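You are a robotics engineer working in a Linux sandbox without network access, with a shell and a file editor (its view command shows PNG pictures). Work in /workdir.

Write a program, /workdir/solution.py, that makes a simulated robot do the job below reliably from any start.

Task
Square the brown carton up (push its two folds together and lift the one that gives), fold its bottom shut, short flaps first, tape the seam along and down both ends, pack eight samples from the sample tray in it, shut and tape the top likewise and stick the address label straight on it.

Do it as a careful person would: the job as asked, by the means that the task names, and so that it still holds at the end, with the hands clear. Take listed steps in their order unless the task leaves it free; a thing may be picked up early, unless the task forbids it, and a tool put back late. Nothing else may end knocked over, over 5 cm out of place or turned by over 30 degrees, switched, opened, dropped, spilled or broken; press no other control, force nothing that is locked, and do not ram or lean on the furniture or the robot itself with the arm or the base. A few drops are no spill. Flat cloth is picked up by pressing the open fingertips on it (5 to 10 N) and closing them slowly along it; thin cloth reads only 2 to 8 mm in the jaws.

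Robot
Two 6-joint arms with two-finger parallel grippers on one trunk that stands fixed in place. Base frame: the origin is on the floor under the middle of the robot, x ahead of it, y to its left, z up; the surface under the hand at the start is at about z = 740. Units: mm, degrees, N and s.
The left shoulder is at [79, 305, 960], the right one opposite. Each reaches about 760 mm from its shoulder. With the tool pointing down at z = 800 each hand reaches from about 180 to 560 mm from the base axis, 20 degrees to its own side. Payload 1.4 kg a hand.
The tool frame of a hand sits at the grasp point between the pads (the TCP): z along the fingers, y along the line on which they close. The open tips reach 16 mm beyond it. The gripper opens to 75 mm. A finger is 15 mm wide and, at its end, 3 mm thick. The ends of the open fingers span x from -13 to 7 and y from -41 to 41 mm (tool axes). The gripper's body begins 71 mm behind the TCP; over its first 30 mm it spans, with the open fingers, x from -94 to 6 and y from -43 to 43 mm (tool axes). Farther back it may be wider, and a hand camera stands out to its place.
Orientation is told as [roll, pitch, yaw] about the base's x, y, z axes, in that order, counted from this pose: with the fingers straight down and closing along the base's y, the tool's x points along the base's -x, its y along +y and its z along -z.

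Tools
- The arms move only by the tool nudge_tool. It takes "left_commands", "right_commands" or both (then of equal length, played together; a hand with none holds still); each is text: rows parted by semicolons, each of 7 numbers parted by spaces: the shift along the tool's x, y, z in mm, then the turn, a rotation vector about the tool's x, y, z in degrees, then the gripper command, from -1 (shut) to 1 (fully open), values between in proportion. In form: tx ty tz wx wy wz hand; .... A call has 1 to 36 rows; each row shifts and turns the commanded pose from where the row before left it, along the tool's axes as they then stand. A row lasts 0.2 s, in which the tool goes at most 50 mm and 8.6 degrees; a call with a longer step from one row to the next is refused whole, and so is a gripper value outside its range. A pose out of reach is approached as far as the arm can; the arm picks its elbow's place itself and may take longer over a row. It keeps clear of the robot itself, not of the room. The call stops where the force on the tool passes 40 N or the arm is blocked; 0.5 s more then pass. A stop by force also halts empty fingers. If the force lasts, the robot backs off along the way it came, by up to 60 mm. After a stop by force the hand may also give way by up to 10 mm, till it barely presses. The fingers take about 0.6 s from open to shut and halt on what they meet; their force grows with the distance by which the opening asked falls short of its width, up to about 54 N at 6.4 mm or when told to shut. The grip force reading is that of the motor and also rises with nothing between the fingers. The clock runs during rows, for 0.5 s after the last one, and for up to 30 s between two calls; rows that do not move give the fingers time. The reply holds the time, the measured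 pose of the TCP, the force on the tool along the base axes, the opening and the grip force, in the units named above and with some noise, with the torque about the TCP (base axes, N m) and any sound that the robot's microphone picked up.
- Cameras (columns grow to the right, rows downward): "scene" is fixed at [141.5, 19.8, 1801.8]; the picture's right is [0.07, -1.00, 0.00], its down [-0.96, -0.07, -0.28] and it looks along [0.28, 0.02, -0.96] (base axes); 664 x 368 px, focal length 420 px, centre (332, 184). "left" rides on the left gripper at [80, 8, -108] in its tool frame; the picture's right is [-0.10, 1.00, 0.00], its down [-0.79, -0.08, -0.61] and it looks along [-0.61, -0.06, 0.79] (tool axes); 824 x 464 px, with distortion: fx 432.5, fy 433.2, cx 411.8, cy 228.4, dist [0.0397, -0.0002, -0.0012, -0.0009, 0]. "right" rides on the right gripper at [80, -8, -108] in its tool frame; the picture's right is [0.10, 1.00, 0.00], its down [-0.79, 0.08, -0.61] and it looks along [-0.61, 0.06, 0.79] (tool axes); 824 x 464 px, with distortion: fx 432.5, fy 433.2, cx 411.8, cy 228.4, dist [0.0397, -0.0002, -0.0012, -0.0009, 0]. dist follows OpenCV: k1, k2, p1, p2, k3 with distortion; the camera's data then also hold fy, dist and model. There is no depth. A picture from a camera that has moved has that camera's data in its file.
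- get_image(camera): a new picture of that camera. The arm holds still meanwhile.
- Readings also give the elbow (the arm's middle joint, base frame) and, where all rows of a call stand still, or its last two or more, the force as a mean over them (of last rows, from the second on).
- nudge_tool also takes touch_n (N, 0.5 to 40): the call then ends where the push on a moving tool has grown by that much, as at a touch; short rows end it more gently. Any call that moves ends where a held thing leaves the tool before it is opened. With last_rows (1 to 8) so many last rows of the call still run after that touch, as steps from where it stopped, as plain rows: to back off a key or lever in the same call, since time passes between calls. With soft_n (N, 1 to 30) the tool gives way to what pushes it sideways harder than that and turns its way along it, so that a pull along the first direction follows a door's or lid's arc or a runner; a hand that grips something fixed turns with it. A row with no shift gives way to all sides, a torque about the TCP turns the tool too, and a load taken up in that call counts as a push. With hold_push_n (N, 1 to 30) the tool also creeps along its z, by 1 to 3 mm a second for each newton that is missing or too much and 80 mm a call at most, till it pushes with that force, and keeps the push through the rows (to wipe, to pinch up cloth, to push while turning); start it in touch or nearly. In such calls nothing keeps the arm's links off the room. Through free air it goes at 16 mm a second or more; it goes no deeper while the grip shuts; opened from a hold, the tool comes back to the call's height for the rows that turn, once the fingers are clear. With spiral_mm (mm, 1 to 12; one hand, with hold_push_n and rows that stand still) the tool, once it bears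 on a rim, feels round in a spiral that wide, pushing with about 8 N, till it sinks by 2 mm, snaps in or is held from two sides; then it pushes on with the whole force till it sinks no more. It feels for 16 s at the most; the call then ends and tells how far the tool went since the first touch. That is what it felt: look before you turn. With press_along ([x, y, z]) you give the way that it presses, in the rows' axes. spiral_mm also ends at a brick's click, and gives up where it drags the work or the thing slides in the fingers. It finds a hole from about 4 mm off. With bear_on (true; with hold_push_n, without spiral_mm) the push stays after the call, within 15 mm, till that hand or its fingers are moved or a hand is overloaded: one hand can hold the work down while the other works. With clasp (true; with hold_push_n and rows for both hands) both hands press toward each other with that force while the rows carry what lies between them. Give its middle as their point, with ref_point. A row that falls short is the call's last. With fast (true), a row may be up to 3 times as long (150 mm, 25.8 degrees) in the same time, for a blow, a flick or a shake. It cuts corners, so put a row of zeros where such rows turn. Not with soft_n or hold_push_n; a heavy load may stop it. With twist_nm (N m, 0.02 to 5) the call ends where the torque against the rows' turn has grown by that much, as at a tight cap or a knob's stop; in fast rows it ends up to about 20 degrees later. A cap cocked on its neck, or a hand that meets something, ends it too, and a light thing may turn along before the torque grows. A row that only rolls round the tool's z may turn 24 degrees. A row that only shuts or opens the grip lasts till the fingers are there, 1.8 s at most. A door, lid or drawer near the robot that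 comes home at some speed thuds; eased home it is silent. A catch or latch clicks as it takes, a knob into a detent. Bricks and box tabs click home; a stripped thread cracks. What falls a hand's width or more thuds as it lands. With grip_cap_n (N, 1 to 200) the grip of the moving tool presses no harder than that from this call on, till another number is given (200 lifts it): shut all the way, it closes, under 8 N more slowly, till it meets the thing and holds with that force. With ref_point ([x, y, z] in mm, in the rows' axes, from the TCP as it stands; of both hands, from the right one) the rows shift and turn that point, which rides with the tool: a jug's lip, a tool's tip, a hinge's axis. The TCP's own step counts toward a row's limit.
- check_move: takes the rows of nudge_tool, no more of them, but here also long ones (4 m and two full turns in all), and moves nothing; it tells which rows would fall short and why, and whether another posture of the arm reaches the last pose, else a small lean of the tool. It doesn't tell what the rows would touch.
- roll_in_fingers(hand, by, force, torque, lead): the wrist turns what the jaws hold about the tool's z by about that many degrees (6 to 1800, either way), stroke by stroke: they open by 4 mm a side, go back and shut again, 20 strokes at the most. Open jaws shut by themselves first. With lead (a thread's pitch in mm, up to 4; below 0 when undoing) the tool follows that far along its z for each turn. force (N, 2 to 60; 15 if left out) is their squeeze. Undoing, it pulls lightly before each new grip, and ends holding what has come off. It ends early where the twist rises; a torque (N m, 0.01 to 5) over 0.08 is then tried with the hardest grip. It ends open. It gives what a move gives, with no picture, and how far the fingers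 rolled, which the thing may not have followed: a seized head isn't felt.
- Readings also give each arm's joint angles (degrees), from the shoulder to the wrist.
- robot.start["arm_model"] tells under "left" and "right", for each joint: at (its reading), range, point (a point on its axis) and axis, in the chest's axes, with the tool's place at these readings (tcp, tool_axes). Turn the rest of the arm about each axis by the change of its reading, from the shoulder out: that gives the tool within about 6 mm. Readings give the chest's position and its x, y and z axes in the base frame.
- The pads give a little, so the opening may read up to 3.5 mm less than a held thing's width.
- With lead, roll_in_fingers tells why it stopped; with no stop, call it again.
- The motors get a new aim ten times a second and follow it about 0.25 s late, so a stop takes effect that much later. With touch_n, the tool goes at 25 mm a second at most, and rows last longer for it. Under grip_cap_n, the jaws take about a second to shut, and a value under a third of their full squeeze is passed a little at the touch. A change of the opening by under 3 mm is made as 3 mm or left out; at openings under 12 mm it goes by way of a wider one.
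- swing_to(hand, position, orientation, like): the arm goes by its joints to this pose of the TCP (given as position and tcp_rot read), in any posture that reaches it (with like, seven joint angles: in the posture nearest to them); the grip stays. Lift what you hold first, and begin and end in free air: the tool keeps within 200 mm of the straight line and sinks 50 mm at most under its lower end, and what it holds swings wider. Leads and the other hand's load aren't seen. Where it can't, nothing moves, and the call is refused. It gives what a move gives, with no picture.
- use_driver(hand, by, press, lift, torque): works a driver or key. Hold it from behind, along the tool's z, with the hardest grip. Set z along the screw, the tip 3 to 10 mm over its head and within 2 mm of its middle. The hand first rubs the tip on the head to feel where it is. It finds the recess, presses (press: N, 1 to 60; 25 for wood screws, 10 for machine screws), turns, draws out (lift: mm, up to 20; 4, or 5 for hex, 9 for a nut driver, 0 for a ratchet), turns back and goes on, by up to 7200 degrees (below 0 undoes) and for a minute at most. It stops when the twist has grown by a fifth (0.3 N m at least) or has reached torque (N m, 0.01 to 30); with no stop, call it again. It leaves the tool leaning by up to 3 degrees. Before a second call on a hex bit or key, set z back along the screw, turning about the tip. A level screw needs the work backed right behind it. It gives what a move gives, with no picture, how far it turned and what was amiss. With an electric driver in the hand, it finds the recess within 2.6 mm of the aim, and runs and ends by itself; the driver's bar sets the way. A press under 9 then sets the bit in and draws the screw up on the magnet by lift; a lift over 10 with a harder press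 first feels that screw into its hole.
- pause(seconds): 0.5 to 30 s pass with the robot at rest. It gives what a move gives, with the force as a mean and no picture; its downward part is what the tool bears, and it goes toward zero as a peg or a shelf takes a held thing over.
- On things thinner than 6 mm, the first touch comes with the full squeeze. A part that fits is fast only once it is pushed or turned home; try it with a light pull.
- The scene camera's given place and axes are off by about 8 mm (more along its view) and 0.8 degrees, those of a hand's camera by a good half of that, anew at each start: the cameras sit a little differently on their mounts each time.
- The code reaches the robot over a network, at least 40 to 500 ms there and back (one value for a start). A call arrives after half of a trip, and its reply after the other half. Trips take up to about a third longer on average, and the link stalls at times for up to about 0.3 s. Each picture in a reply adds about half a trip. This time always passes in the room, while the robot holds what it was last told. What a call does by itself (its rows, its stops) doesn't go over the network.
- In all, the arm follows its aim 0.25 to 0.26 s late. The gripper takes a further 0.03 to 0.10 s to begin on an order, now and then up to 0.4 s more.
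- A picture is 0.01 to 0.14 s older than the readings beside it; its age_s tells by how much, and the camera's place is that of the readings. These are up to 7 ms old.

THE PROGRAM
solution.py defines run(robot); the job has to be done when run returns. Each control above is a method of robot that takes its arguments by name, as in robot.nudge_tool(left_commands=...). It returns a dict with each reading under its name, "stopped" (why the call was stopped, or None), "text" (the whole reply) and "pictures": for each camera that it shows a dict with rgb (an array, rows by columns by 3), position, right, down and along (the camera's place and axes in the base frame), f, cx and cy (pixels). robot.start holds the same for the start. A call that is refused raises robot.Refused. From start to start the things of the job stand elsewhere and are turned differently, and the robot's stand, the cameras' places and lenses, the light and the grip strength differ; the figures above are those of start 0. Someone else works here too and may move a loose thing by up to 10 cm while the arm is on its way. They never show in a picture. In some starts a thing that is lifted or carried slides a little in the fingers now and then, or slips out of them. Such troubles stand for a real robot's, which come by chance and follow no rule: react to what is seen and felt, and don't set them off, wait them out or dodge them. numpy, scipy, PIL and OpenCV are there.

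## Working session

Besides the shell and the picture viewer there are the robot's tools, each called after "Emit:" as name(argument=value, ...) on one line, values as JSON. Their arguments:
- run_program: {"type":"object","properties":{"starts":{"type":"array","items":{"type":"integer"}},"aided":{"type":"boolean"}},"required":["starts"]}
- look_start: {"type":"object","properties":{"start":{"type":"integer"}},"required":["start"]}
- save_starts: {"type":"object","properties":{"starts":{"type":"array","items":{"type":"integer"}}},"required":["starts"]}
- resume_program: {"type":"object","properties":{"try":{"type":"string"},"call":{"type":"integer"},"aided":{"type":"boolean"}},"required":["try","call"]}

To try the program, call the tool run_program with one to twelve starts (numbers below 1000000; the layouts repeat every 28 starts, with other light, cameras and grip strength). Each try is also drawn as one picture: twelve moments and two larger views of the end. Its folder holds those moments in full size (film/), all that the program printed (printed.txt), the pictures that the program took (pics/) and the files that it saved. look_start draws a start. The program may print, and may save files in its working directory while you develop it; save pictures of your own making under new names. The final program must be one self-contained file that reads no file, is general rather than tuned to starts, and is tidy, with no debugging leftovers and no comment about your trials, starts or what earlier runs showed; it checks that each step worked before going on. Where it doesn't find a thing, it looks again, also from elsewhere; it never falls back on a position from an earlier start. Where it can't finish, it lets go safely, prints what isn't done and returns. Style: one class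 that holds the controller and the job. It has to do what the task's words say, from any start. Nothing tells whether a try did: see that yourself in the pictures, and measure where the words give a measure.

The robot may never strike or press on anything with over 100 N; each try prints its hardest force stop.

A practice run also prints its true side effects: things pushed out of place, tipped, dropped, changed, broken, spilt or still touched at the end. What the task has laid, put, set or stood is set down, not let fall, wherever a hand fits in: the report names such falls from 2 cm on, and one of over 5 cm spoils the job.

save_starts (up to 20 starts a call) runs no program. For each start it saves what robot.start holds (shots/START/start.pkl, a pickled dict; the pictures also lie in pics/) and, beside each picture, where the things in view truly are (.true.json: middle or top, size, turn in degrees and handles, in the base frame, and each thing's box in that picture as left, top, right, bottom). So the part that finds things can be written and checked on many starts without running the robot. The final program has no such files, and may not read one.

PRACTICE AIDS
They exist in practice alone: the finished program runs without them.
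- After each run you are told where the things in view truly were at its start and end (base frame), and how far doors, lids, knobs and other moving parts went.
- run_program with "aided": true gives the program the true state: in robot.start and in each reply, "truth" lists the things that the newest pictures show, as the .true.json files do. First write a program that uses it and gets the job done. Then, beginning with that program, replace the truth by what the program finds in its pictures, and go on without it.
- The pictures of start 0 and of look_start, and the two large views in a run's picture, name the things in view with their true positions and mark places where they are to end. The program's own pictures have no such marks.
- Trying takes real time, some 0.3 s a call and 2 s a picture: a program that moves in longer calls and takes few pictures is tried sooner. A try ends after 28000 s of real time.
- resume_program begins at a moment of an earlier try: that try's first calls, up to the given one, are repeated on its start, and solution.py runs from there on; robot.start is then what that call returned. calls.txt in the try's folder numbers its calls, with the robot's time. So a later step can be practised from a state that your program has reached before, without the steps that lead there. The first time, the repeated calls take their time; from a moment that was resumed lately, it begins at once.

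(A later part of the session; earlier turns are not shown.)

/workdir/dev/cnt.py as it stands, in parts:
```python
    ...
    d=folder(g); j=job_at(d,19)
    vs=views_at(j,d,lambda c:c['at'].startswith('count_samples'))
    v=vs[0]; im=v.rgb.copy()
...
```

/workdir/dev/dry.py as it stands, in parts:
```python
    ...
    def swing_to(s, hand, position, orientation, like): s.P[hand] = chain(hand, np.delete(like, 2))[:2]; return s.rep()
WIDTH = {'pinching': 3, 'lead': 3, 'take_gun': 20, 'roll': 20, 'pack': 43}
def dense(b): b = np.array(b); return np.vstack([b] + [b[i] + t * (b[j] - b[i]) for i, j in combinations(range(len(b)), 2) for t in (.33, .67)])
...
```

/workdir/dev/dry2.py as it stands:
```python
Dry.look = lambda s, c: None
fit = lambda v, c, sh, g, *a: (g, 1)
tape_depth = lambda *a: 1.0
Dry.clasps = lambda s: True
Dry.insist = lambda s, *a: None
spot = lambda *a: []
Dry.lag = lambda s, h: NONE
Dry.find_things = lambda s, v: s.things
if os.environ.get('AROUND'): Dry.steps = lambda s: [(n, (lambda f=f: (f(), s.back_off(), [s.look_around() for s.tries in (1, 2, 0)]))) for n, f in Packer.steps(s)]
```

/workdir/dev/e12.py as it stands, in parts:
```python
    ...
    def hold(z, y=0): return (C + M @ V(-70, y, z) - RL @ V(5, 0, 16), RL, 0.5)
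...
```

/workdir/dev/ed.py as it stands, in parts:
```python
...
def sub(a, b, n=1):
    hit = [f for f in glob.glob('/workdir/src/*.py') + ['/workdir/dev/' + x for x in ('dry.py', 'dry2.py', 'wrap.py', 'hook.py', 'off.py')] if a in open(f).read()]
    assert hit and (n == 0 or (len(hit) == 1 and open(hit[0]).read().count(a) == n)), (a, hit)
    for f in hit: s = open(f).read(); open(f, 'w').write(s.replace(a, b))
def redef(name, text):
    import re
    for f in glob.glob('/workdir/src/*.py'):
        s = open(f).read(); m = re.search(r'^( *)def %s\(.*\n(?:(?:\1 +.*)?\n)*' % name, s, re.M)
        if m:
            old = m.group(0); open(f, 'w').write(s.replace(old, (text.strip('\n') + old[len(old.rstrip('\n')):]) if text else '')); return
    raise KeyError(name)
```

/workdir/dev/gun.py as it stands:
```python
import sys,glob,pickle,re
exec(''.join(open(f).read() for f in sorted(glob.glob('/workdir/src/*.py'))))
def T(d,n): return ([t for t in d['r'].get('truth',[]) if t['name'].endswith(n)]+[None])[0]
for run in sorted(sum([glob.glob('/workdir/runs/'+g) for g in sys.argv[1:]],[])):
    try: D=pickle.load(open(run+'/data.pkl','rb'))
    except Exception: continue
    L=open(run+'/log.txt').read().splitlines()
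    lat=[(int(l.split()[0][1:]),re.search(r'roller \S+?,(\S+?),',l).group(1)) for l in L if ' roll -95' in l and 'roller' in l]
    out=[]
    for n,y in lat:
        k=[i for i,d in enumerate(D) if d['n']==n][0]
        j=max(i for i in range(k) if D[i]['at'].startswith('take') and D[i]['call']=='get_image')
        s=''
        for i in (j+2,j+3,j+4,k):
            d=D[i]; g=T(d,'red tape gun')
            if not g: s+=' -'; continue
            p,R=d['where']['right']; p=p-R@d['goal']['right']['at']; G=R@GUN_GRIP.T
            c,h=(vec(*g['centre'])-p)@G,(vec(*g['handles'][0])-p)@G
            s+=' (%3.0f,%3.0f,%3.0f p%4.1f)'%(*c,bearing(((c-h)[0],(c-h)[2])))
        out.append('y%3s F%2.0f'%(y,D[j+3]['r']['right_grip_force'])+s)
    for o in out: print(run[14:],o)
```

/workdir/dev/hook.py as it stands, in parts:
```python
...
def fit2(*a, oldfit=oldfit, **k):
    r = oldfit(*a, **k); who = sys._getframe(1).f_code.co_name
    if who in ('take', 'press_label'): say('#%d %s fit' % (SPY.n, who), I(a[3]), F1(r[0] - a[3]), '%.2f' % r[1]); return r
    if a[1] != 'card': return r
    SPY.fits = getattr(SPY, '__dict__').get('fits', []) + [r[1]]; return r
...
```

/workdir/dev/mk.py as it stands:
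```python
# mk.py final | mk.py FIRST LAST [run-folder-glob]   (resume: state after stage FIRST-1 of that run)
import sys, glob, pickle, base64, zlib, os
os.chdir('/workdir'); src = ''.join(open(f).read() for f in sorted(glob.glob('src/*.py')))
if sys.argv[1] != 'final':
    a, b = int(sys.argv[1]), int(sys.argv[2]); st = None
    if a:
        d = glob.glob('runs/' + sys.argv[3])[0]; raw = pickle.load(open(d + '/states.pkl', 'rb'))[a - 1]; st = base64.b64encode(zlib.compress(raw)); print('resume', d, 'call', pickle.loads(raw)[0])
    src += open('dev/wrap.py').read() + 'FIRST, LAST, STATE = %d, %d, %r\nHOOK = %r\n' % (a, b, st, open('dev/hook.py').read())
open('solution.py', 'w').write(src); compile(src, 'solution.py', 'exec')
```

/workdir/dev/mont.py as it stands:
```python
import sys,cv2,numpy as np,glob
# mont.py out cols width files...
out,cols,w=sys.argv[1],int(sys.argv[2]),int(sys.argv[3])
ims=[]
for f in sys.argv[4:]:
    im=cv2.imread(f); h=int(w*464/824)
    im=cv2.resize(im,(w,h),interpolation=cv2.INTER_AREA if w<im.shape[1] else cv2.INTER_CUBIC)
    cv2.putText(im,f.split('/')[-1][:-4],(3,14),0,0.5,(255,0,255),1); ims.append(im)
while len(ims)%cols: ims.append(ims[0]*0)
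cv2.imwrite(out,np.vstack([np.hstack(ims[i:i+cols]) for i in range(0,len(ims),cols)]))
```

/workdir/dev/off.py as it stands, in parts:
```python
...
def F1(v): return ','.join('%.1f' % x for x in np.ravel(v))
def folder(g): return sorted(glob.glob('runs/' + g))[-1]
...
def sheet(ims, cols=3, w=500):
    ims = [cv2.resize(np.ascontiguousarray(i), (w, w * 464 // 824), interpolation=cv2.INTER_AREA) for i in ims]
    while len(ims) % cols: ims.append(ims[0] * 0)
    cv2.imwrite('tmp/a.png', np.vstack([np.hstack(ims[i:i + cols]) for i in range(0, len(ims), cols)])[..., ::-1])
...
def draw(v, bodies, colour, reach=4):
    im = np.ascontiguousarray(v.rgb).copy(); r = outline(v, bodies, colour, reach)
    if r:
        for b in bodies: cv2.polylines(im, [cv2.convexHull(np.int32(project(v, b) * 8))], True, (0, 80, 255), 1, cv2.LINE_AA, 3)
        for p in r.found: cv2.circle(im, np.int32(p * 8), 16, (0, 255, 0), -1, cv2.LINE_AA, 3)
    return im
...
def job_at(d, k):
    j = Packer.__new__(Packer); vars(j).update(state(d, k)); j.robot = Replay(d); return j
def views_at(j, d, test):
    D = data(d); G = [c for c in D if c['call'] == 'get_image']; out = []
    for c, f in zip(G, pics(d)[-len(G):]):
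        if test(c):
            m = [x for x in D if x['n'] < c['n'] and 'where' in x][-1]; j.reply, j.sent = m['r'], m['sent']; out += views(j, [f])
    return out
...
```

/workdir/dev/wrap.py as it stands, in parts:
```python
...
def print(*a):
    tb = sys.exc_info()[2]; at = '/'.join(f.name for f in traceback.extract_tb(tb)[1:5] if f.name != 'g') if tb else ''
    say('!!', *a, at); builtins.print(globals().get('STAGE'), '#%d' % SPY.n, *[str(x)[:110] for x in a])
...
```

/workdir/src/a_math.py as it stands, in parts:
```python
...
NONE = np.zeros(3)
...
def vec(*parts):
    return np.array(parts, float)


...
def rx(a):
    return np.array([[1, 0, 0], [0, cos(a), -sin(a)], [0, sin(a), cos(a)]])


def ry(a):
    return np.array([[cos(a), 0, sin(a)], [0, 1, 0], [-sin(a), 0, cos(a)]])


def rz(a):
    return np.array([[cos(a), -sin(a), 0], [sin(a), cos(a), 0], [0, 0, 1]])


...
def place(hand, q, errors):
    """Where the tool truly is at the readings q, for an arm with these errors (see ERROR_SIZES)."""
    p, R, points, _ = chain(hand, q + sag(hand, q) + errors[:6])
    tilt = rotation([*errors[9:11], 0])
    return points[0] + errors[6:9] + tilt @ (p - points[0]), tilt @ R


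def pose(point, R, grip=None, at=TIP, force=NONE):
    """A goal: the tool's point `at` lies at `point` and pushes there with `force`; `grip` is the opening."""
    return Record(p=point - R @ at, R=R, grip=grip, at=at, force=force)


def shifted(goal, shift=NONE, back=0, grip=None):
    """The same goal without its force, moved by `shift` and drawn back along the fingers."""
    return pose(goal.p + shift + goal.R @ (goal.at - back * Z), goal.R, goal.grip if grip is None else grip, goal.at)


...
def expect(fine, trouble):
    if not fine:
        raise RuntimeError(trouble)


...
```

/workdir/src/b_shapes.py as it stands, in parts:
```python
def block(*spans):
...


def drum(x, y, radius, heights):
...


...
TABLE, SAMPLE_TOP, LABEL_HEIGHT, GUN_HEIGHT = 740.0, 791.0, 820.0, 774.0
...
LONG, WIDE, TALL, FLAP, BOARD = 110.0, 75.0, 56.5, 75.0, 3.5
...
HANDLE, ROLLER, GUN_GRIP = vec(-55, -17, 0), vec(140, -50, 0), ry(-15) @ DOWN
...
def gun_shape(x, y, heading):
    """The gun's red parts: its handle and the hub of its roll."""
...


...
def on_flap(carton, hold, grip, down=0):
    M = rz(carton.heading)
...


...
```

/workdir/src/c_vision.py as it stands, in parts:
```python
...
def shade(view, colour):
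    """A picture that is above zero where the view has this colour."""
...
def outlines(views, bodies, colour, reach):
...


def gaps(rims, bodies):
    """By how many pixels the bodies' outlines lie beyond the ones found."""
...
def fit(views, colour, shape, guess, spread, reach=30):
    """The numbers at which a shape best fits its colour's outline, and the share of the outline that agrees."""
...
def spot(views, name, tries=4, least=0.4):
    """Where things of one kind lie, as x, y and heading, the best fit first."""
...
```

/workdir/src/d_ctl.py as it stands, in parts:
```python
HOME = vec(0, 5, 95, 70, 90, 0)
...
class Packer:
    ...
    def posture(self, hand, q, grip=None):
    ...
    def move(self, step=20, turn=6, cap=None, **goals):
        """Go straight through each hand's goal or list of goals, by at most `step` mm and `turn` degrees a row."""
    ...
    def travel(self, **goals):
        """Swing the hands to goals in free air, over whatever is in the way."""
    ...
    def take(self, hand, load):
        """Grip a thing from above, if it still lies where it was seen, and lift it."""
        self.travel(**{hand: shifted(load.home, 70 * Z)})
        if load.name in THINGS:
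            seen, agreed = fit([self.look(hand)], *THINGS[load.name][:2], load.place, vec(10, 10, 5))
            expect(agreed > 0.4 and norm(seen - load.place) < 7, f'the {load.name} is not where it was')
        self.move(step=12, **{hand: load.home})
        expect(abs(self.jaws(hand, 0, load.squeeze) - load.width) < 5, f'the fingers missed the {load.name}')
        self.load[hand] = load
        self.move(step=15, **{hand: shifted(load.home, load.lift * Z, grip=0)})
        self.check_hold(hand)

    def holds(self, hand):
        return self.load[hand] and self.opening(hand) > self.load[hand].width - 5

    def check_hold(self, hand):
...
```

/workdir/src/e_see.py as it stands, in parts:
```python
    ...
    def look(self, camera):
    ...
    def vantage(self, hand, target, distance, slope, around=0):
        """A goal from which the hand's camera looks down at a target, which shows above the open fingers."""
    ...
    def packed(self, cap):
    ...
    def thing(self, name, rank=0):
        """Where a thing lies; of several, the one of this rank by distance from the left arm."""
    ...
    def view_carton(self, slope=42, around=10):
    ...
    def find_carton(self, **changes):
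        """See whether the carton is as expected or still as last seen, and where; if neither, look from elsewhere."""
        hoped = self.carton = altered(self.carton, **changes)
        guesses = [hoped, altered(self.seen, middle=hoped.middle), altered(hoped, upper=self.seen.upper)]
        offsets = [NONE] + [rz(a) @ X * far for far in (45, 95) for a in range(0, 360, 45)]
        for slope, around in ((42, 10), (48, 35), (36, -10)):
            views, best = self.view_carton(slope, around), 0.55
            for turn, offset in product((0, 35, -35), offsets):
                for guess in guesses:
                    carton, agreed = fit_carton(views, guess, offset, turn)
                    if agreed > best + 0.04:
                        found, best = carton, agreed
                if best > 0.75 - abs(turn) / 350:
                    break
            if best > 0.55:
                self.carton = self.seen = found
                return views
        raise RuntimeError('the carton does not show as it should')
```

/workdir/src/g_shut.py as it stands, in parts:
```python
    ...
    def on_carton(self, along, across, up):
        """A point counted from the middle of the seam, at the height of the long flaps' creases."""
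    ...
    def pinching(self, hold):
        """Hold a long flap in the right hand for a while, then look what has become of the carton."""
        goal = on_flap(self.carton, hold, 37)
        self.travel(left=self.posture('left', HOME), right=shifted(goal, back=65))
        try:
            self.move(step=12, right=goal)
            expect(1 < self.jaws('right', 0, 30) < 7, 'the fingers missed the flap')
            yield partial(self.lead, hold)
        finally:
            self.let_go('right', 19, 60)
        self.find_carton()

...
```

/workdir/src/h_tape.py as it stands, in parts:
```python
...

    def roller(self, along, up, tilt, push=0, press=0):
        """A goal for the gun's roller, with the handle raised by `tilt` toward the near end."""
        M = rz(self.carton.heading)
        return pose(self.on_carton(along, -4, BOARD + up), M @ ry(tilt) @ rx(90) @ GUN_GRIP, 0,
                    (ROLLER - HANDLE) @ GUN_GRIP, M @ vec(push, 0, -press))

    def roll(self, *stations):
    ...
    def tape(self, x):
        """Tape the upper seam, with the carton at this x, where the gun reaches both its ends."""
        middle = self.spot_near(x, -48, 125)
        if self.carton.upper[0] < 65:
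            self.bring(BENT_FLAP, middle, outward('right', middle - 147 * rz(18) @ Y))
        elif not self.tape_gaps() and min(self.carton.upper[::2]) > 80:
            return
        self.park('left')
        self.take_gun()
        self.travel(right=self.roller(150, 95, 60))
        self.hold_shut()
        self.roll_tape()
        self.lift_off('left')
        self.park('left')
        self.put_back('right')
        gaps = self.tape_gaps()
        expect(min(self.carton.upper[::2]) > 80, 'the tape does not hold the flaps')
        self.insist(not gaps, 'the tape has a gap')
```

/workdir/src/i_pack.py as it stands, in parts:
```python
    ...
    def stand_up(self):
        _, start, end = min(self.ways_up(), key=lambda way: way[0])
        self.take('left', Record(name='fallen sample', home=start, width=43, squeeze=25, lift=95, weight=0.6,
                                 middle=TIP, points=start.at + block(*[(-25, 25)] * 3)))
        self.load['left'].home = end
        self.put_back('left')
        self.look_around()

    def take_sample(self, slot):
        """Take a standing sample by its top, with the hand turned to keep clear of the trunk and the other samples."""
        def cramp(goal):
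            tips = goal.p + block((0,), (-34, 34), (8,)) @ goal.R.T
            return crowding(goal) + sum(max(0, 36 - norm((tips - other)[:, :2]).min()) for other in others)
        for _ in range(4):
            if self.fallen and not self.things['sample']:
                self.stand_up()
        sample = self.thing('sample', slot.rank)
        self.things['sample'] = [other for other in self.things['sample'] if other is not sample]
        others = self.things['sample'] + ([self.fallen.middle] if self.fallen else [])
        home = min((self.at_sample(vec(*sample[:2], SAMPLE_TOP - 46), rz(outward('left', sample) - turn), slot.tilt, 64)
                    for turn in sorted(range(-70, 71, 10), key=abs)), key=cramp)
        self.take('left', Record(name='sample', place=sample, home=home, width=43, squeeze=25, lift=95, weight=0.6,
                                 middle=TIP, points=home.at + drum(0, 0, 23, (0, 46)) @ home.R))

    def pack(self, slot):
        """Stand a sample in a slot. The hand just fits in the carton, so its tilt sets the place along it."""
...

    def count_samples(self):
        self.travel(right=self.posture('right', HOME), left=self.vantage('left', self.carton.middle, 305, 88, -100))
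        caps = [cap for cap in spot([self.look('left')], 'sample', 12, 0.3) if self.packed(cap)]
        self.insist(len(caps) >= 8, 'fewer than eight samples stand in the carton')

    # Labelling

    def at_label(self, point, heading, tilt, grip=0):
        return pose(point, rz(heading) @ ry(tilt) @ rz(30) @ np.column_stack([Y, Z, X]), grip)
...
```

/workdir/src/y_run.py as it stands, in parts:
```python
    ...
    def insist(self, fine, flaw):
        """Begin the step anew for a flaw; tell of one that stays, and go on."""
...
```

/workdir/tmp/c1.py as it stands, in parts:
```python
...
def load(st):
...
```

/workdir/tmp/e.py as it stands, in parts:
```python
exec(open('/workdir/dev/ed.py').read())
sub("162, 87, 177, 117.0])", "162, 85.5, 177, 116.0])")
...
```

View /workdir/tmp/a.png

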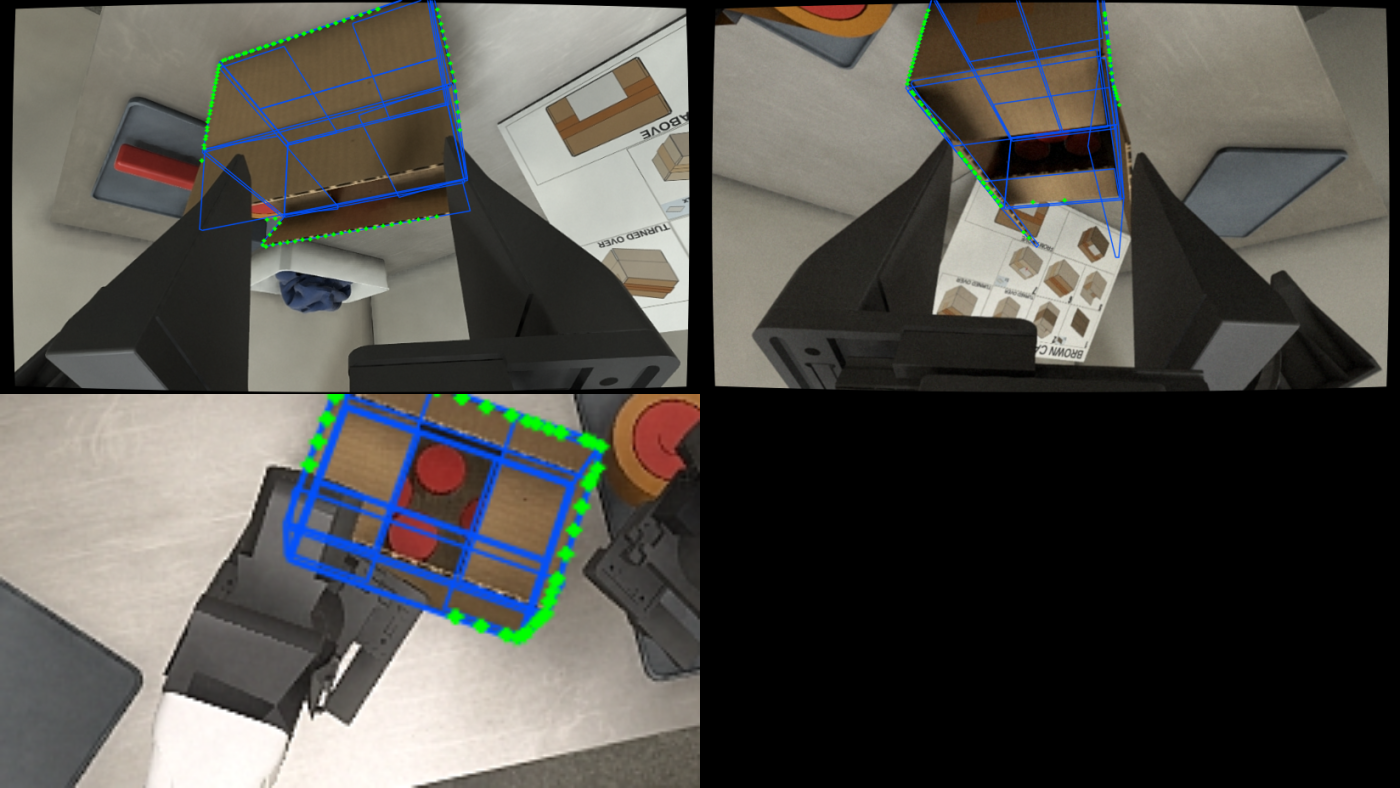

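```bash
cd /workdir && cat dev/ed.py && python3 - <<'E'
exec(open('/workdir/dev/ed.py').read())
sub('''        """Grip a thing from above, if it still lies where it was seen, and lift it."""''','''        """Grip a thing from above, if it still lies where it was seen."""''')
sub('''        self.load[hand] = load
        self.move(step=15, **{hand: shifted(load.home, load.lift * Z, grip=0)})
        self.check_hold(hand)
''','''        self.load[hand] = load

    def lift(self, hand):
        self.move(step=15, **{hand: shifted(self.goal[hand], self.load[hand].lift * Z)})
        self.check_hold(hand)
''')
sub('''        self.load['left'].home = end
''','''        self.lift('left')
        self.load['left'].home = end
''')
sub('''points=home.at + drum(0, 0, 23, (0, 46)) @ home.R))
''','''points=home.at + drum(0, 0, 23, (0, 46)) @ home.R))
        self.lift('left')
''')
redef('take_gun','''    def gun_pitch(self):
        """The angle at which the gun's nose points down in the fingers, as the hand's camera sees it."""
        def held(aside, pitch):
            return [p + (body - GUN_HEIGHT * Z - HANDLE + aside * Y) @ (R @ GUN_GRIP.T @ ry(pitch)).T
                    for body in gun_shape(0, 0, 0)[1:]]
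        view = self.look('right')
        p, R = place('right', view.q, self.errors['right'])
        (_, pitch), agreed = fit([view], 'red', held, np.zeros(2), vec(10, 10), 60)
        return pitch

    def take_gun(self):
        """Carry the gun over the carton and see how it sits in the fingers. It will go back to where it lay at first."""
        def at_handle(x, y, heading):
            return pose(vec(x, y, GUN_HEIGHT - 1) + rz(heading) @ HANDLE, rz(heading) @ gun.grip, 60, NONE)
        gun = Record(name='gun', place=self.thing('gun'), grip=GUN_GRIP, width=21, squeeze=200, lift=200, weight=4.6,
                     middle=(vec(10, 0, -6) - HANDLE) @ GUN_GRIP,
                     points=(block(range(-150, 151, 50), (-62, 62), (-29, 29)) - HANDLE) @ GUN_GRIP)
        gun.home = at_handle(*gun.place)
        self.take('right', gun)
        level = self.gun_pitch()
        self.lift('right')
        self.travel(right=self.roller(150, 95, 60))
        gun.grip = ry(level - self.gun_pitch()) @ GUN_GRIP
        gun.home, self.things['gun'] = at_handle(*self.gun_place), [self.gun_place]
''')
redef('roller','''    def roller(self, along, up, tilt, push=0, press=0):
        """A goal for the gun's roller, with the handle raised by `tilt` toward the near end."""
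        M, grip = rz(self.carton.heading), self.load['right'].grip
        return pose(self.on_carton(along, 0, BOARD + up), M @ ry(tilt) @ rx(90) @ grip, 0, (ROLLER - HANDLE) @ grip,
                    M @ vec(push, 0, -press))
''')
sub('''        self.take_gun()
        self.travel(right=self.roller(150, 95, 60))
''','''        self.take_gun()
''')
sub("goal = on_flap(self.carton, hold, 37)","goal = on_flap(self.carton, hold, np.interp(self.carton.upper[1 + hold.side], (10, 40), (54, 37)))")
sub('''        for slope, around in ((42, 10), (48, 35), (36, -10)):
            views, best = self.view_carton(slope, around), 0.55
''','''        views = self.view_carton(48, 35) if self.tries else []
        for slope, around in ((42, 10), (48, 25), (36, -10)):
            views, best = views + self.view_carton(slope, around), 0.55
''')
redef('count_samples','''    def count_samples(self):
        above, views = self.vantage('left', self.carton.middle, 305, 88, -100), []
        for aside in (-10, 35):
            self.travel(right=self.posture('right', HOME), left=shifted(above, aside * above.R[:, 1]))
            views.append(self.look('left'))
        caps = [cap for cap in spot(views, 'sample', 12, 0.3) if self.packed(cap)]
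        self.insist(len(caps) >= 8, 'fewer than eight samples stand in the carton')
''')
E
sed -i "s/if who in ('take', 'press_label')/if who in ('take', 'press_label', 'gun_pitch')/" dev/hook.py; cp dev/hook.py dev/hook0.py; cat dev/dry.py | head -50; python3 dev/mk.py 6 6 089_start80
```

```text
import glob
def sub(a, b, n=1):
    hit = [f for f in glob.glob('/workdir/src/*.py') + ['/workdir/dev/' + x for x in ('dry.py', 'dry2.py', 'wrap.py', 'hook.py', 'off.py')] if a in open(f).read()]
    assert hit and (n == 0 or (len(hit) == 1 and open(hit[0]).read().count(a) == n)), (a, hit)
    for f in hit: s = open(f).read(); open(f, 'w').write(s.replace(a, b))
def redef(name, text):
    import re
    for f in glob.glob('/workdir/src/*.py'):
        s = open(f).read(); m = re.search(r'^( *)def %s\(.*\n(?:(?:\1 +.*)?\n)*' % name, s, re.M)
        if m:
            old = m.group(0); open(f, 'w').write(s.replace(old, (text.strip('\n') + old[len(old.rstrip('\n')):]) if text else '')); return
    raise KeyError(name)
# dry.py FIRST LAST starts... : kinematic dry run with believed states; reports reach shortfalls and hand collisions
exec(open('/workdir/dev/off.py').read()); import traceback; exec(open('dev/arms.py').read())
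class Fake:
    Refused = KeyError
    def __init__(s, st):
        s.start = pickle.load(open('shots/%d/start.pkl' % st, 'rb')); s.P = {h: chain(h, HOME)[:2] for h in HANDS}; s.g = dict.fromkeys(HANDS, 75); s.t = 0
    def rep(s):
        r = dict(stopped=None, text='heard: rip snap', time=s.t)
        for h, (p, R) in s.P.items():
            M = R @ DOWN; r.update({h + '_position': p, h + '_tcp_rot': [bearing((M[2, 2], M[2, 1])), -np.degrees(np.arcsin(M[2, 0])), bearing(M[:, 0])], h + '_force': [0, 0, 0], h + '_grip_width': max(s.g[h], WIDTH.get(next((f.name for f in traceback.extract_stack()[::-1] if f.name in WIDTH), 0), 0))})
        return r
    def nudge_tool(s, **kw):
        for h in s.P:
            rows = [np.array(r.split(), float) for r in kw.get(h + '_commands', '').split(';') if r]
            for v in rows:
                assert norm(v[:3]) <= 50 and norm(v[3:6]) <= 8.6, v
                p, R = s.P[h]; s.P[h] = (p + R @ v[:3], R @ rotation(v[3:6])); s.g[h] = (v[6] + 1) * 37.5; n = len(rows)
        s.t += n * .2 + .8; return s.rep()
    def pause(s, seconds): s.t += seconds; return s.rep()
    def swing_to(s, hand, position, orientation, like): s.P[hand] = chain(hand, np.delete(like, 2))[:2]; return s.rep()
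WIDTH = {'pinching': 3, 'lead': 3, 'take_gun': 20, 'roll': 20, 'pack': 43}
def dense(b): b = np.array(b); return np.vstack([b] + [b[i] + t * (b[j] - b[i]) for i, j in combinations(range(len(b)), 2) for t in (.33, .67)])
def site(): return '%d ' % STAGE + '/'.join('%s:%d' % (f.name, f.lineno) for f in [f for f in traceback.extract_stack() if f.filename == '<string>' and f.name not in ('move', 'both', 'jaws', '<lambda>', 'play')][-2:])
class Dry(Packer):
    def survey(s):
        [s.anchor(h, HOME) for h in HANDS]; l = LAY[s.st]; c = l['brown carton']; s.carton = flat_carton(*(vec(*c['centre']) + rz(c['yaw']) @ vec(75, 0, 0))[:2], c['yaw']); s.label = vec(*l['address label']['centre'][:2], 0); s.gun = s.label + [-9, 146, 0]
        J = np.array([x['centre'] if isinstance(x, dict) else x for x in l['samples']], float)[:, :2]; s.things = dict(sample=[np.r_[j, 0] for j in J], gun=[s.gun], label=[s.label]); s.seen = s.carton; s.gun_place = s.gun; (cx, cy), (w, h), a = cv2.minAreaRect(np.float32(J))
        rim = lambda r: np.linspace(cv2.boxPoints(r), np.roll(cv2.boxPoints(r), 1, 0), 40).reshape(-1, 2)
        s.trays = {'left': rim(((cx, cy), (330, 190) if w > h else (190, 330), a)), 'right': rim(((s.label[0] - 5, s.label[1] + 73), (340, 290), 0))}
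    def find_carton(s, *o, **e):
        s.carton = c = altered(s.carton, **e)
        if c.corner == 2 and s.goal['left'].grip == 30: c.middle = sum(s.where(h)[0] for h in HANDS) / 2 - X * np.clip((430 - c.middle[0]) / 2, -42, 48); os.environ.get('C') and print(s.st, I(c.middle), I(s.corridor(c.middle[0])), I(s.gun)); c.heading = -90
        c.upper = vec(*c.upper); c.middle = np.mean(carton_shape(c)[::3], axis=(0, 1)); s.travel(**{h: s.vantage(h, np.vstack(carton_shape(c)).mean(0) + 30 * SIDE[h] * Y, 380, 42, 10) for h in HANDS}); return []
    def command(s, h, g):
        q = s.joints(h, g); p, R = place(h, q, s.errors[h]); rec = lambda k, v: s.bad.__setitem__((site(), h[0], k), max(v, s.bad.get((site(), h[0], k), -99))) if s.on else 0
        e, a = norm(p - g.p + (R - g.R) @ g.at), norm(turn_of(R @ g.R.T))
        if e > 3: rec('short', e)
        if a > 4: rec('turn J%d%s' % (np.minimum(q - LOW, HIGH - q).argmin() + 1, '+-'[int((q - LOW).min() < (HIGH - q).min())]), a)
        P = p + np.vstack([dense(b) for b in hand_bodies(s.grip[h])]) @ R.T
        def over(name, xy, top):
            d = np.minimum(-xy, top - P[:, 2]).max()
            if d > -4 and not any(k in site() for k in SKIP.get(name, ())):
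                rec(name, d)
                if s.on and os.environ.get('V') == name: print(site(), h, round(d), 'tip', I(p + R @ TIP), 'pt', I((P[np.minimum(-xy, top - P[:, 2]).argmax()] - p) @ R), 'carton', I(s.carton.middle), I(q))
        for j in s.things['sample']: over('jar', norm(P[:, :2] - j[:2]) - 23, 791)
        over('roll', norm(P[:, :2] - s.gun[:2] - [36, 9]) - 55, 803); over('feeder', abs(P[:, :2] - s.label[:2] - [26, 0]).max(1) - 60, 820); over('table', -99, 726)
        over('body', np.maximum(P[:, 0] - 162 - 15, abs(P[:, 1]) - 457), 862 + 10)
        _, _, J, A = chain(h, q); c = p + R @ vec(88, 8 * SIDE[h], -119) - J[1]; lat = c @ A[1]; u = unit(J[2] - J[1])
        d = min(np.hypot(max(abs(lat) - 45, 0), max(norm(c - lat * A[1]) - 33, 0)), norm(c - max(0, c @ u) * u) - 36, norm((c + J[1] - J[0])[:2]) - 30 + max(0, c[2]) * 9) - 17
        if d < 20: rec('column', -d)
resume runs/089_start80 call 142
```

Emit:
resume_program(try="089_start80", call=142, aided=true)

```text
start 80: the program ran to its end; ended at 521 s after 50 calls; force stops 0; side effects: none; picture: runs/090_start80/film.png
truly, at the start (base frame, mm): brown carton middle [357.0, 41.0, 742.0], turned -94.0 degrees; sample middle [347.0, 470.0, 768.0], turned -176.0 degrees; brown carton inside top [308.0, 44.0, 818.0], turned -94.0 degrees; sample middle [430.0, 483.0, 768.0], turned 177.0 degrees; sample middle [359.0, 393.0, 768.0], turned -162.0 degrees; sample middle [371.0, 316.0, 768.0], turned -173.0 degrees; sample middle [383.0, 239.0, 768.0], turned -159.0 degrees; sample middle [454.0, 329.0, 768.0], turned 180.0 degrees; sample middle [466.0, 251.0, 768.0], turned -166.0 degrees; sample middle [442.0, 406.0, 768.0], turned -169.0 degrees; address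 label middle [385.0, -464.0, 820.0], turned -90.0 degrees; brown carton left bottom flap middle [270.0, 83.0, 748.0], turned to 0.0 degrees (shut 90.0, open 0.0); brown carton front bottom flap middle [264.0, 48.0, 742.0], turned to 0.0 degrees (shut 90.0, open 0.0); brown carton left wall middle [360.0, 76.0, 748.0], turned to 2.0 degrees (shut 90.0, open 0.0); brown carton back bottom flap middle [252.0, -102.0, 751.0], turned to 0.0 degrees (shut 90.0, open 0.0); sample tray middle [406.0, 361.0, 746.0], turned -171.0 degrees
truly, at the end (base frame, mm): brown carton middle [364.0, 29.0, 871.0], turned -162.0 degrees; sample middle [347.0, 470.0, 768.0], turned -176.0 degrees; brown carton inside top [387.0, -45.0, 921.0], turned -162.0 degrees; sample middle [430.0, 483.0, 768.0], turned 177.0 degrees; sample middle [359.0, 393.0, 768.0], turned -162.0 degrees; sample middle [371.0, 316.0, 768.0], turned -173.0 degrees; sample middle [383.0, 239.0, 768.0], turned -159.0 degrees; sample middle [454.0, 329.0, 768.0], turned 180.0 degrees; sample middle [466.0, 251.0, 768.0], turned -166.0 degrees; sample middle [442.0, 406.0, 768.0], turned -169.0 degrees; address label middle [385.0, -464.0, 820.0], turned -90.0 degrees; brown carton left bottom flap middle [458.0, -23.0, 923.0], turned to 90.0 degrees (shut 90.0, open 0.0); brown carton left wall middle [494.0, -11.0, 871.0], turned to 90.5 degrees (shut 90.0, open 0.0); brown carton front bottom flap middle [375.0, -8.0, 927.0], turned to 90.3 degrees (shut 90.0, open 0.0); brown carton back bottom flap middle [400.0, -81.0, 927.0], turned to 90.3 degrees (shut 90.0, open 0.0); brown carton right bottom flap middle [317.0, -66.0, 923.0], turned to 90.0 degrees (shut 90.0, open 0.0)
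truly, parts that move: brown carton left bottom flap turns from 90 (shut) to 0 (open) degrees: 0 at the start, 0 to 141.6 on the way, 90 at the end; brown carton front bottom flap turns from 90 (shut) to 0 (open) degrees: 0 at the start, -7.9 to 90.3 on the way, 90.3 at the end; brown carton left wall turns from 90 (shut) to 0 (open) degrees: 2 at the start, 2 to 102.9 on the way, 90.5 at the end; brown carton back bottom flap turns from 90 (shut) to 0 (open) degrees: 0 at the start, 0 to 90.3 on the way, 90.3 at the end; brown carton back wall turns from 90 (shut) to 0 (open) degrees: 178 at the start, 45 to 178 on the way, 89.5 at the end; brown carton back top flap turns from 90 (shut) to 0 (open) degrees: 0 at the start, 0 to 1.8 on the way, 1.8 at the end; brown carton left top flap turns from 90 (shut) to 0 (open) degrees: 0 at the start, 0 to 3.4 on the way, 1.3 at the end; brown carton front top flap turns from 90 (shut) to 0 (open) degrees: 0 at the start, 0 to 1 on the way, 0.9 at the end
6 #192 done
```

```bash
cd /workdir; cut -c1-150 runs/090_start80/log.txt; sed -i 's/(j+2,j+3,j+4,k)/(j+2,j+3,j+5,k)/' dev/gun.py; python3 dev/gun.py '090*'; python3 dev/mont.py tmp/a.png 2 700 $(ls runs/090_start80/pics/*right.png | grep -v 000_ | sed -n '3,4p'); ls runs/090_start80/pics/*right.png
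```

```text
== 6 tape #142 t394
#152 carton 386,-45,872 hd 17.2 cor 89.5 42,85,45,85 ok 0.90/3 | T ('363,31,871', -163.0) fb:43 rb:86 bb:40
#155 take fit 374,-320,0 -1.9,-0.3,0.1 0.94
#158 gun_pitch fit 0,0 4.1,0.8 0.53
#161 gun_pitch fit 0,0 2.5,4.4 0.65
#166 roll 125,-8,68,-6,-1 rips 2 lag -3,2,1 F 4,1,-5  T om 69 roller 124,4,-7 c 362,31,-163 90
#167 roll 72,12,60,-1,10 rips 3 lag 7,-2,-2 F 0,2,4  T om 59 roller 81,3,10 c 362,32,-163 90
#170 roll -95,12,48,-1,10 rips 8 lag 5,-2,-3 F 1,1,6  T om 47 roller -88,1,11 c 362,31,-163 90
#173 roll -110,12,44,-1 rips 1 lag -2,1,-2 F 1,0,-4  T om 45 roller -111,5,13 c 363,30,-163 90
#174 roll -124,-36,38,6,1 rips 2 lag -2,0,-1 F -6,1,-4  T om 40 roller -126,6,-36 c 363,29,-163 90
#175 roll -125,-52,38,7,1 rips 3 lag 0,0,-1 F -7,0,-3  T om 40 roller -126,4,-54 c 363,29,-163 90
#176 roll -125,-52,44,6,1 rips 3 lag 0,1,-2 F -7,0,-5  T om 45 roller -123,4,-53 c 363,29,-163 90
#177 roll -125,-52,48,6,1 rips 3 lag 0,1,0 F -8,0,-5 snap T om 49 roller -126,6,-51 c 364,29,-163 90
#190 carton 386,-46,872 hd 17.5 cor 89.4 88,90,94,90 ok 0.91/3 | T ('364,29,871', -162.0) rb:90 fb:90 bb:90
   tape 147 168 143 166 175 181 181 209 | 217 207 204 | 113 87 80
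== done #192 t521
!! done 
runs/090_start80/pics/179_right.png
runs/090_start80/pics/183_right.png
runs/090_start80/pics/186_right.png
runs/090_start80/pics/189_right.png
runs/090_start80/pics/221_right.pngTraceback (most recent call last):
  File "/workdir/dev/gun.py", line 17, in <module>
    p,R=d['where']['right']; p=p-R@d['goal']['right']['at']; G=R@GUN_GRIP.T
        ~^^^^^^^^^
KeyError: 'where'
```

View /workdir/tmp/a.png

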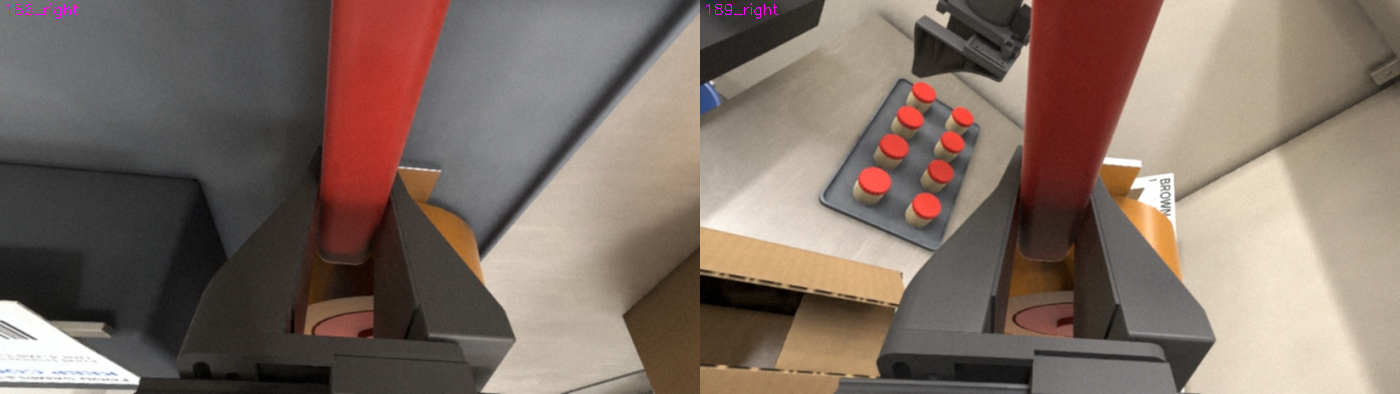

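```bash
cd /workdir && sed -i 's/(j+2,j+3,j+5,k)/(j+1,j+2,j+4,k)/; s/D\[j+3\]/D[j+2]/' dev/gun.py; python3 dev/gun.py '090*'; cat > dev/pitch.py <<'E'
exec(open('/workdir/dev/off.py').read())
d=folder(sys.argv[1]); j=job_at(d,6)
vs=views_at(j,d,lambda c:c['at'].startswith('gun_pitch')); ims=[]
for v in vs:
    p, R = place('right', v.q, j.errors['right'])
    for sl in (slice(0,1),slice(0,2)):
        def held(aside, heading, pitch):
            return [p + (body - GUN_HEIGHT * Z - HANDLE) @ (R @ GUN_GRIP.T @ ry(pitch)).T for body in gun_shape(0, aside, heading)[sl]]
        for reach in (30,60):
            x,a=fit([v],'red',held,np.zeros(3),vec(10,10,20),reach); print(sl,reach,F1(x),'%.2f'%a)
        ims.append(draw(v,held(*x),'red'))
sheet(ims[::2],2,700)
E
python3 dev/pitch.py '090*'
```

```text
090_start80 y  1 F52 ( 56, 19, -1 p-0.2) ( 56, 20,  0 p 0.2) ( 55, 20,  2 p 0.4) ( 54, 18, -8 p-4.7)
slice(0, 1, None) 30 0.1,-0.3,0.4 0.75
slice(0, 1, None) 60 0.1,-0.3,0.4 0.75
slice(0, 2, None) 30 1.5,0.4,-0.1 0.68
slice(0, 2, None) 60 1.9,0.7,0.6 0.66
slice(0, 1, None) 30 -1.7,-1.5,2.8 0.73
slice(0, 1, None) 60 -1.7,-1.5,2.8 0.73
slice(0, 2, None) 30 1.8,0.5,4.4 0.62
slice(0, 2, None) 60 1.8,0.5,4.4 0.62
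```

View /workdir/tmp/a.png

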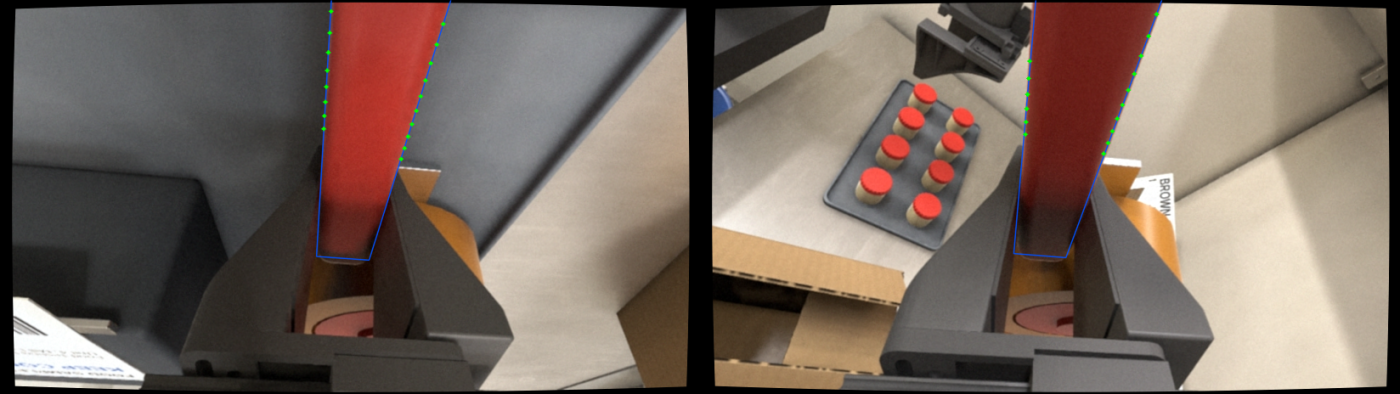

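```bash
cd /workdir && cat > dev/pitch.py <<'E'
exec(open('/workdir/dev/off.py').read())
d=folder(sys.argv[1]); j=job_at(d,6)
vs=views_at(j,d,lambda c:c['at'].startswith('gun_pitch')); ims=[]
for v in vs:
    p, R = place('right', v.q, j.errors['right'])
    for x0,x1 in ((-96,29),(-90,-15)):
        def held(aside, heading, pitch):
            return [p + (block((x0,x1),(-10.5,10.5),(15,)) + aside*Y) @ (R @ GUN_GRIP.T @ ry(pitch) @ rz(heading)).T]
        x,a=fit([v],'red',held,np.zeros(3),vec(10,10,20),30); print(F1(x),'%.2f'%a, F1(gaps(outlines([v],held(*x),'red',6),held(*x))))
    im=draw(v,held(*x),'red'); ims.append(im[:240,250:676]); ims.append(np.dstack([np.uint8(shade(v,'red')>0)*255]*3)[:240,250:676])
sheet(ims,2,600)
E
python3 dev/pitch.py '090*'
```

```text
0.4,-0.3,0.4 0.75 -0.3,-0.4,-0.1,-0.0,-0.3,-0.1,0.1,0.3,0.1,0.1,5.7,4.6,4.5,5.1,0.4,0.4,-0.1,-0.2,-0.2,-0.2,-0.4,-0.3
0.3,-0.3,0.3 0.86 -0.4,-0.4,-0.1,-0.2,-0.3,-0.2,-0.0,-0.2,-0.1,-0.1,0.1,0.0,0.1,0.2,0.2,0.0,0.3,0.3,0.3,0.2,0.1,0.0,-0.2,0.1,-0.1,0.2,-0.5,-0.4,0.0,-0.6,-0.7
-0.5,-1.6,2.8 0.73 0.8,0.6,0.4,0.2,0.1,-0.2,-0.2,-0.4,-0.2,-0.0,-1.0,-0.4,-0.0,0.4,1.1,1.6
-0.4,-1.6,2.8 0.82 0.8,0.6,0.4,0.4,0.5,0.1,0.1,0.0,-0.1,-0.1,-0.1,-0.2,-0.3,-0.1,-0.2,-0.2,0.0,-1.1,-0.9,-0.5,-0.1,-0.0,0.3,0.7,1.1,1.1,1.7
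```

View /workdir/tmp/a.png

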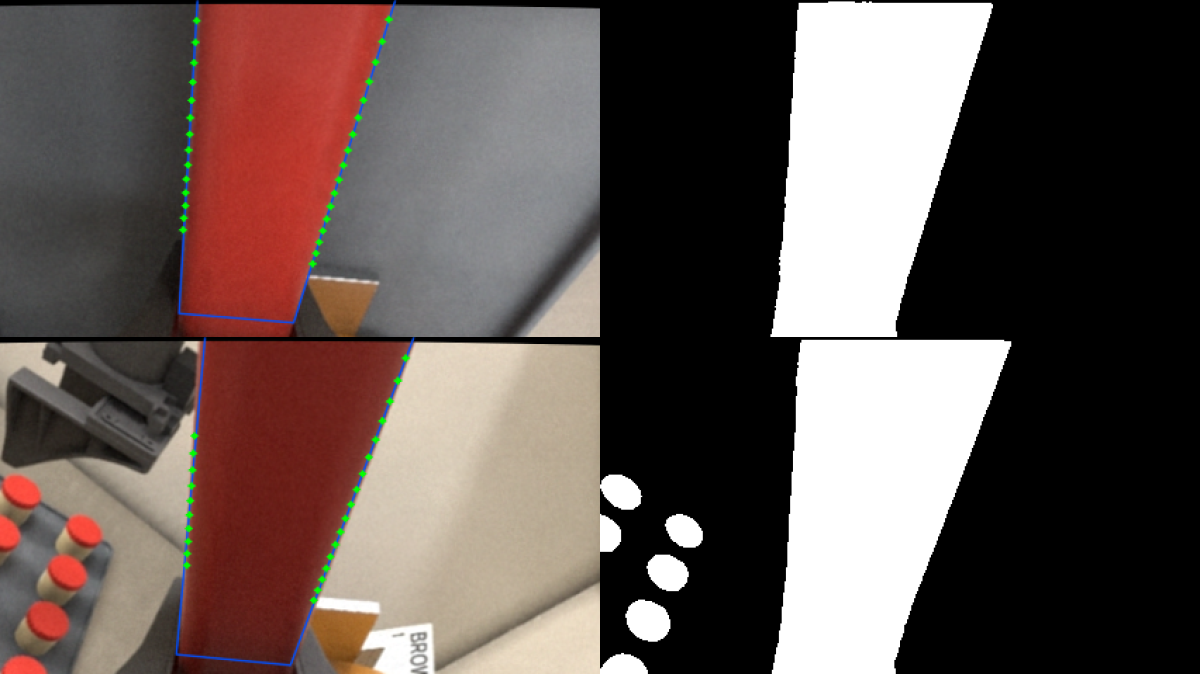

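```bash
cd /workdir && cat > dev/pitch.py <<'E'
exec(open('/workdir/dev/off.py').read())
d=folder(sys.argv[1]); j=job_at(d,6)
vs=views_at(j,d,lambda c:c['at'].startswith('gun_pitch')); ims=[]
for v in vs:
    p, R = place('right', v.q, j.errors['right'])
    def held(aside, up, heading, pitch):
        return [p + block((-90,-15),(aside-10.5,aside+10.5),(15+up,)) @ (R @ GUN_GRIP.T @ ry(pitch) @ rz(heading)).T]
    def held2(a, b, heading, pitch):
        return [p + block((-90,-15),(a-10.5,b+10.5),(15,)) @ (R @ GUN_GRIP.T @ ry(pitch) @ rz(heading)).T]
    def held3(aside, up, heading, pitch):
        return [p + b @ (R @ GUN_GRIP.T @ ry(pitch) @ rz(heading)).T for b in (block((-90,-15),(aside-10.5,aside+10.5),(15+up,)), drum(91,26+aside,37.3,(25+up,)))]
    for h in (held,held2,held3):
        x,a=fit([v],'red',h,np.zeros(4),vec(10,10,10,30),30); print(F1(x),'%.2f'%a, F1(gaps(outlines([v],h(*x),'red',6),h(*x))))
E
python3 dev/pitch.py '090*'
```

```text
0.1,1.1,-0.5,-0.8 0.86 -0.1,-0.1,0.0,-0.0,-0.2,0.0,0.1,-0.1,0.0,0.1,0.0,-0.0,-0.0,0.1,0.1,0.0,-0.1,0.1,-0.1,0.2,-0.2,0.1,-0.2,0.2,0.0,0.3,-0.2,-0.2,0.2,-0.2,-0.3
0.0,0.4,-0.6,-1.0 0.85 0.0,-0.0,0.0,-0.0,-0.1,0.1,-0.1,0.1,-0.2,-0.0,0.1,0.2,0.0,0.0,-0.0,-0.0,0.0,0.0,0.0,0.1,-0.2,-0.2,0.1,0.2,0.1,-0.1,-0.3,0.2,-0.2
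0.7,0.6,0.0,-0.2 0.74 0.6,0.5,0.6,0.5,0.3,0.4,0.4,0.2,0.2,0.1,-0.0,-0.2,-0.3,-0.2,-0.4,-0.7,-0.7,0.9,0.8,0.6,0.4,0.2,-0.1,0.1,-0.2,0.0,-0.7,-0.7,-0.5,-1.0,-1.2,-0.1,1.1,-0.2,-0.3,-0.1,-0.2,0.1,-0.2
0.3,-2.7,-0.8,5.7 0.79 0.5,0.4,0.1,0.2,0.3,0.0,-0.0,-0.1,-0.1,-0.1,-0.1,-0.2,-0.2,-0.1,0.2,-0.1,0.3,-0.2,-0.2,-0.4,-0.2,-0.2,-0.0,0.0,0.2,0.3,0.3,0.7
0.6,-0.6,-0.5,6.5 0.84 0.5,0.2,0.3,0.0,-0.1,-0.1,-0.1,0.0,-0.2,-0.2,-0.1,-0.2,-0.2,0.2,-0.0,0.4,0.0,-0.0,0.0,-0.0,-0.1,-0.2,-0.0,0.2,-0.1,0.3
1.2,-0.6,0.2,4.2 0.74 3.6,3.3,2.8,2.6,2.6,1.9,1.8,1.4,1.1,0.7,0.4,-0.0,-0.4,-0.6,-1.0,-1.4,-1.6,1.0,0.8,0.3,0.3,0.1,-0.2,-0.2,-0.2,-0.5,-0.1,0.9,0.8,0.6,0.8,-0.1,0.7,-0.5,1.6,1.4,2.8,3.0,4.0,5.4,5.2
```

```bash
cd /workdir && python3 - <<'E'
exec(open('/workdir/dev/ed.py').read())
sub('''        """Grip a thing from above, if it still lies where it was seen."""''','''        """Grip a thing from above, if it still lies where it was seen, and lift it."""''')
sub('''        self.load[hand] = load

    def lift(self, hand):
        self.move(step=15, **{hand: shifted(self.goal[hand], self.load[hand].lift * Z)})
        self.check_hold(hand)
''','''        self.load[hand] = load
        self.move(step=15, **{hand: shifted(load.home, load.lift * Z, grip=0)})
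        self.check_hold(hand)
''')
sub('''        self.lift('left')
''','',2)
redef('gun_pitch','''    def gun_pitch(self):
        """How far the gun's nose has tipped down in the fingers, from how the edges of its handle converge."""
        def handle(aside, up, heading, pitch):
            axes = R @ GUN_GRIP.T @ ry(pitch) @ rz(heading)
            return [p + block((-90, -15), (aside - 10.5, aside + 10.5), (up + 15,)) @ axes.T]
        view = self.look('right')
        p, R = place('right', view.q, self.errors['right'])
        numbers, agreed = fit([view], 'red', handle, np.zeros(4), vec(10, 10, 10, 30), 50)
        return numbers[3] if agreed > 0.5 and numbers[3] > 2 else 0
''')
redef('take_gun','''    def take_gun(self):
        """Carry the gun over the carton and see how it sits in the fingers. It will go back to its first place."""
        def at_handle(x, y, heading):
            return pose(vec(x, y, GUN_HEIGHT - 1) + rz(heading) @ HANDLE, rz(heading) @ gun.grip, 60, NONE)
        gun = Record(name='gun', place=self.thing('gun'), grip=GUN_GRIP, width=21, squeeze=200, lift=200, weight=4.6,
                     middle=(vec(10, 0, -6) - HANDLE) @ GUN_GRIP,
                     points=(block(range(-150, 151, 50), (-62, 62), (-29, 29)) - HANDLE) @ GUN_GRIP)
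        gun.home = at_handle(*gun.place)
        self.take('right', gun)
        self.travel(right=self.roller(150, 95, 60))
        pitch = self.gun_pitch()
        gun.grip = ry(-pitch) @ GUN_GRIP
        gun.home, self.things['gun'] = at_handle(*self.gun_place), [self.gun_place]
        expect(pitch < 12, 'the gun has slid in the fingers')
''')
E
sed -n 50,90p dev/dry.py | cut -c1-260
```

```text
        if d < 20: rec('column', -d)
        over('wall', s.label[1] + 1080 - 45 - P[:, 1], 2000); over('leaflet', s.label[0] + 270 + 0.3 * (P[:, 2] - 740) - P[:, 0], 1010)
        if 'travel' in site() and s.carton.corner > 2:
            A = rz(s.carton.heading); C = np.vstack(carton_shape(s.carton)) @ A; over('carton', np.maximum(C.min(0) - P @ A, P @ A - C.max(0))[:, :2].max(1), C[:, 2].max())
        s.pts[h] = balls(h, q, s.grip[h], s.load[h]); B = s.pts[h][1]
        for nm, d in (('rwall', (s.label[1] - 225 - B[:, 1] + B[:, 3]).max()), ('lwall', (B[:, 1] + B[:, 3] - s.label[1] - 1055).max())):
            if d > 0: rec(nm, d)
        if len(s.pts) == 2 and s.on:
            d, name = apart(s.pts['left'], s.pts['right'])
            if d < 28: rec(name, -d)
        return Packer.command(s, h, g)
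SKIP = {'jar': ('take',), 'feeder': ('label',), 'roll': ('gun', 'take', 'put_back')}
exec(open('dev/dry2.py').read())
ALL = {}
for st in map(int, sys.argv[3:]):
    job = Dry(Fake(st)); job.st, job.bad, job.pts = st, {}, {}
    for k, (name, step) in enumerate(job.steps()[:int(sys.argv[2]) + 1]): job.on = k >= int(sys.argv[1]); globals()['STAGE'] = k; step()
    for k, v in job.bad.items(): ALL.setdefault(k, []).append('%d:%.0f' % (st, v))
print('t', job.robot.t)
for k, v in ALL.items(): print(*k, ' '.join(v))
```

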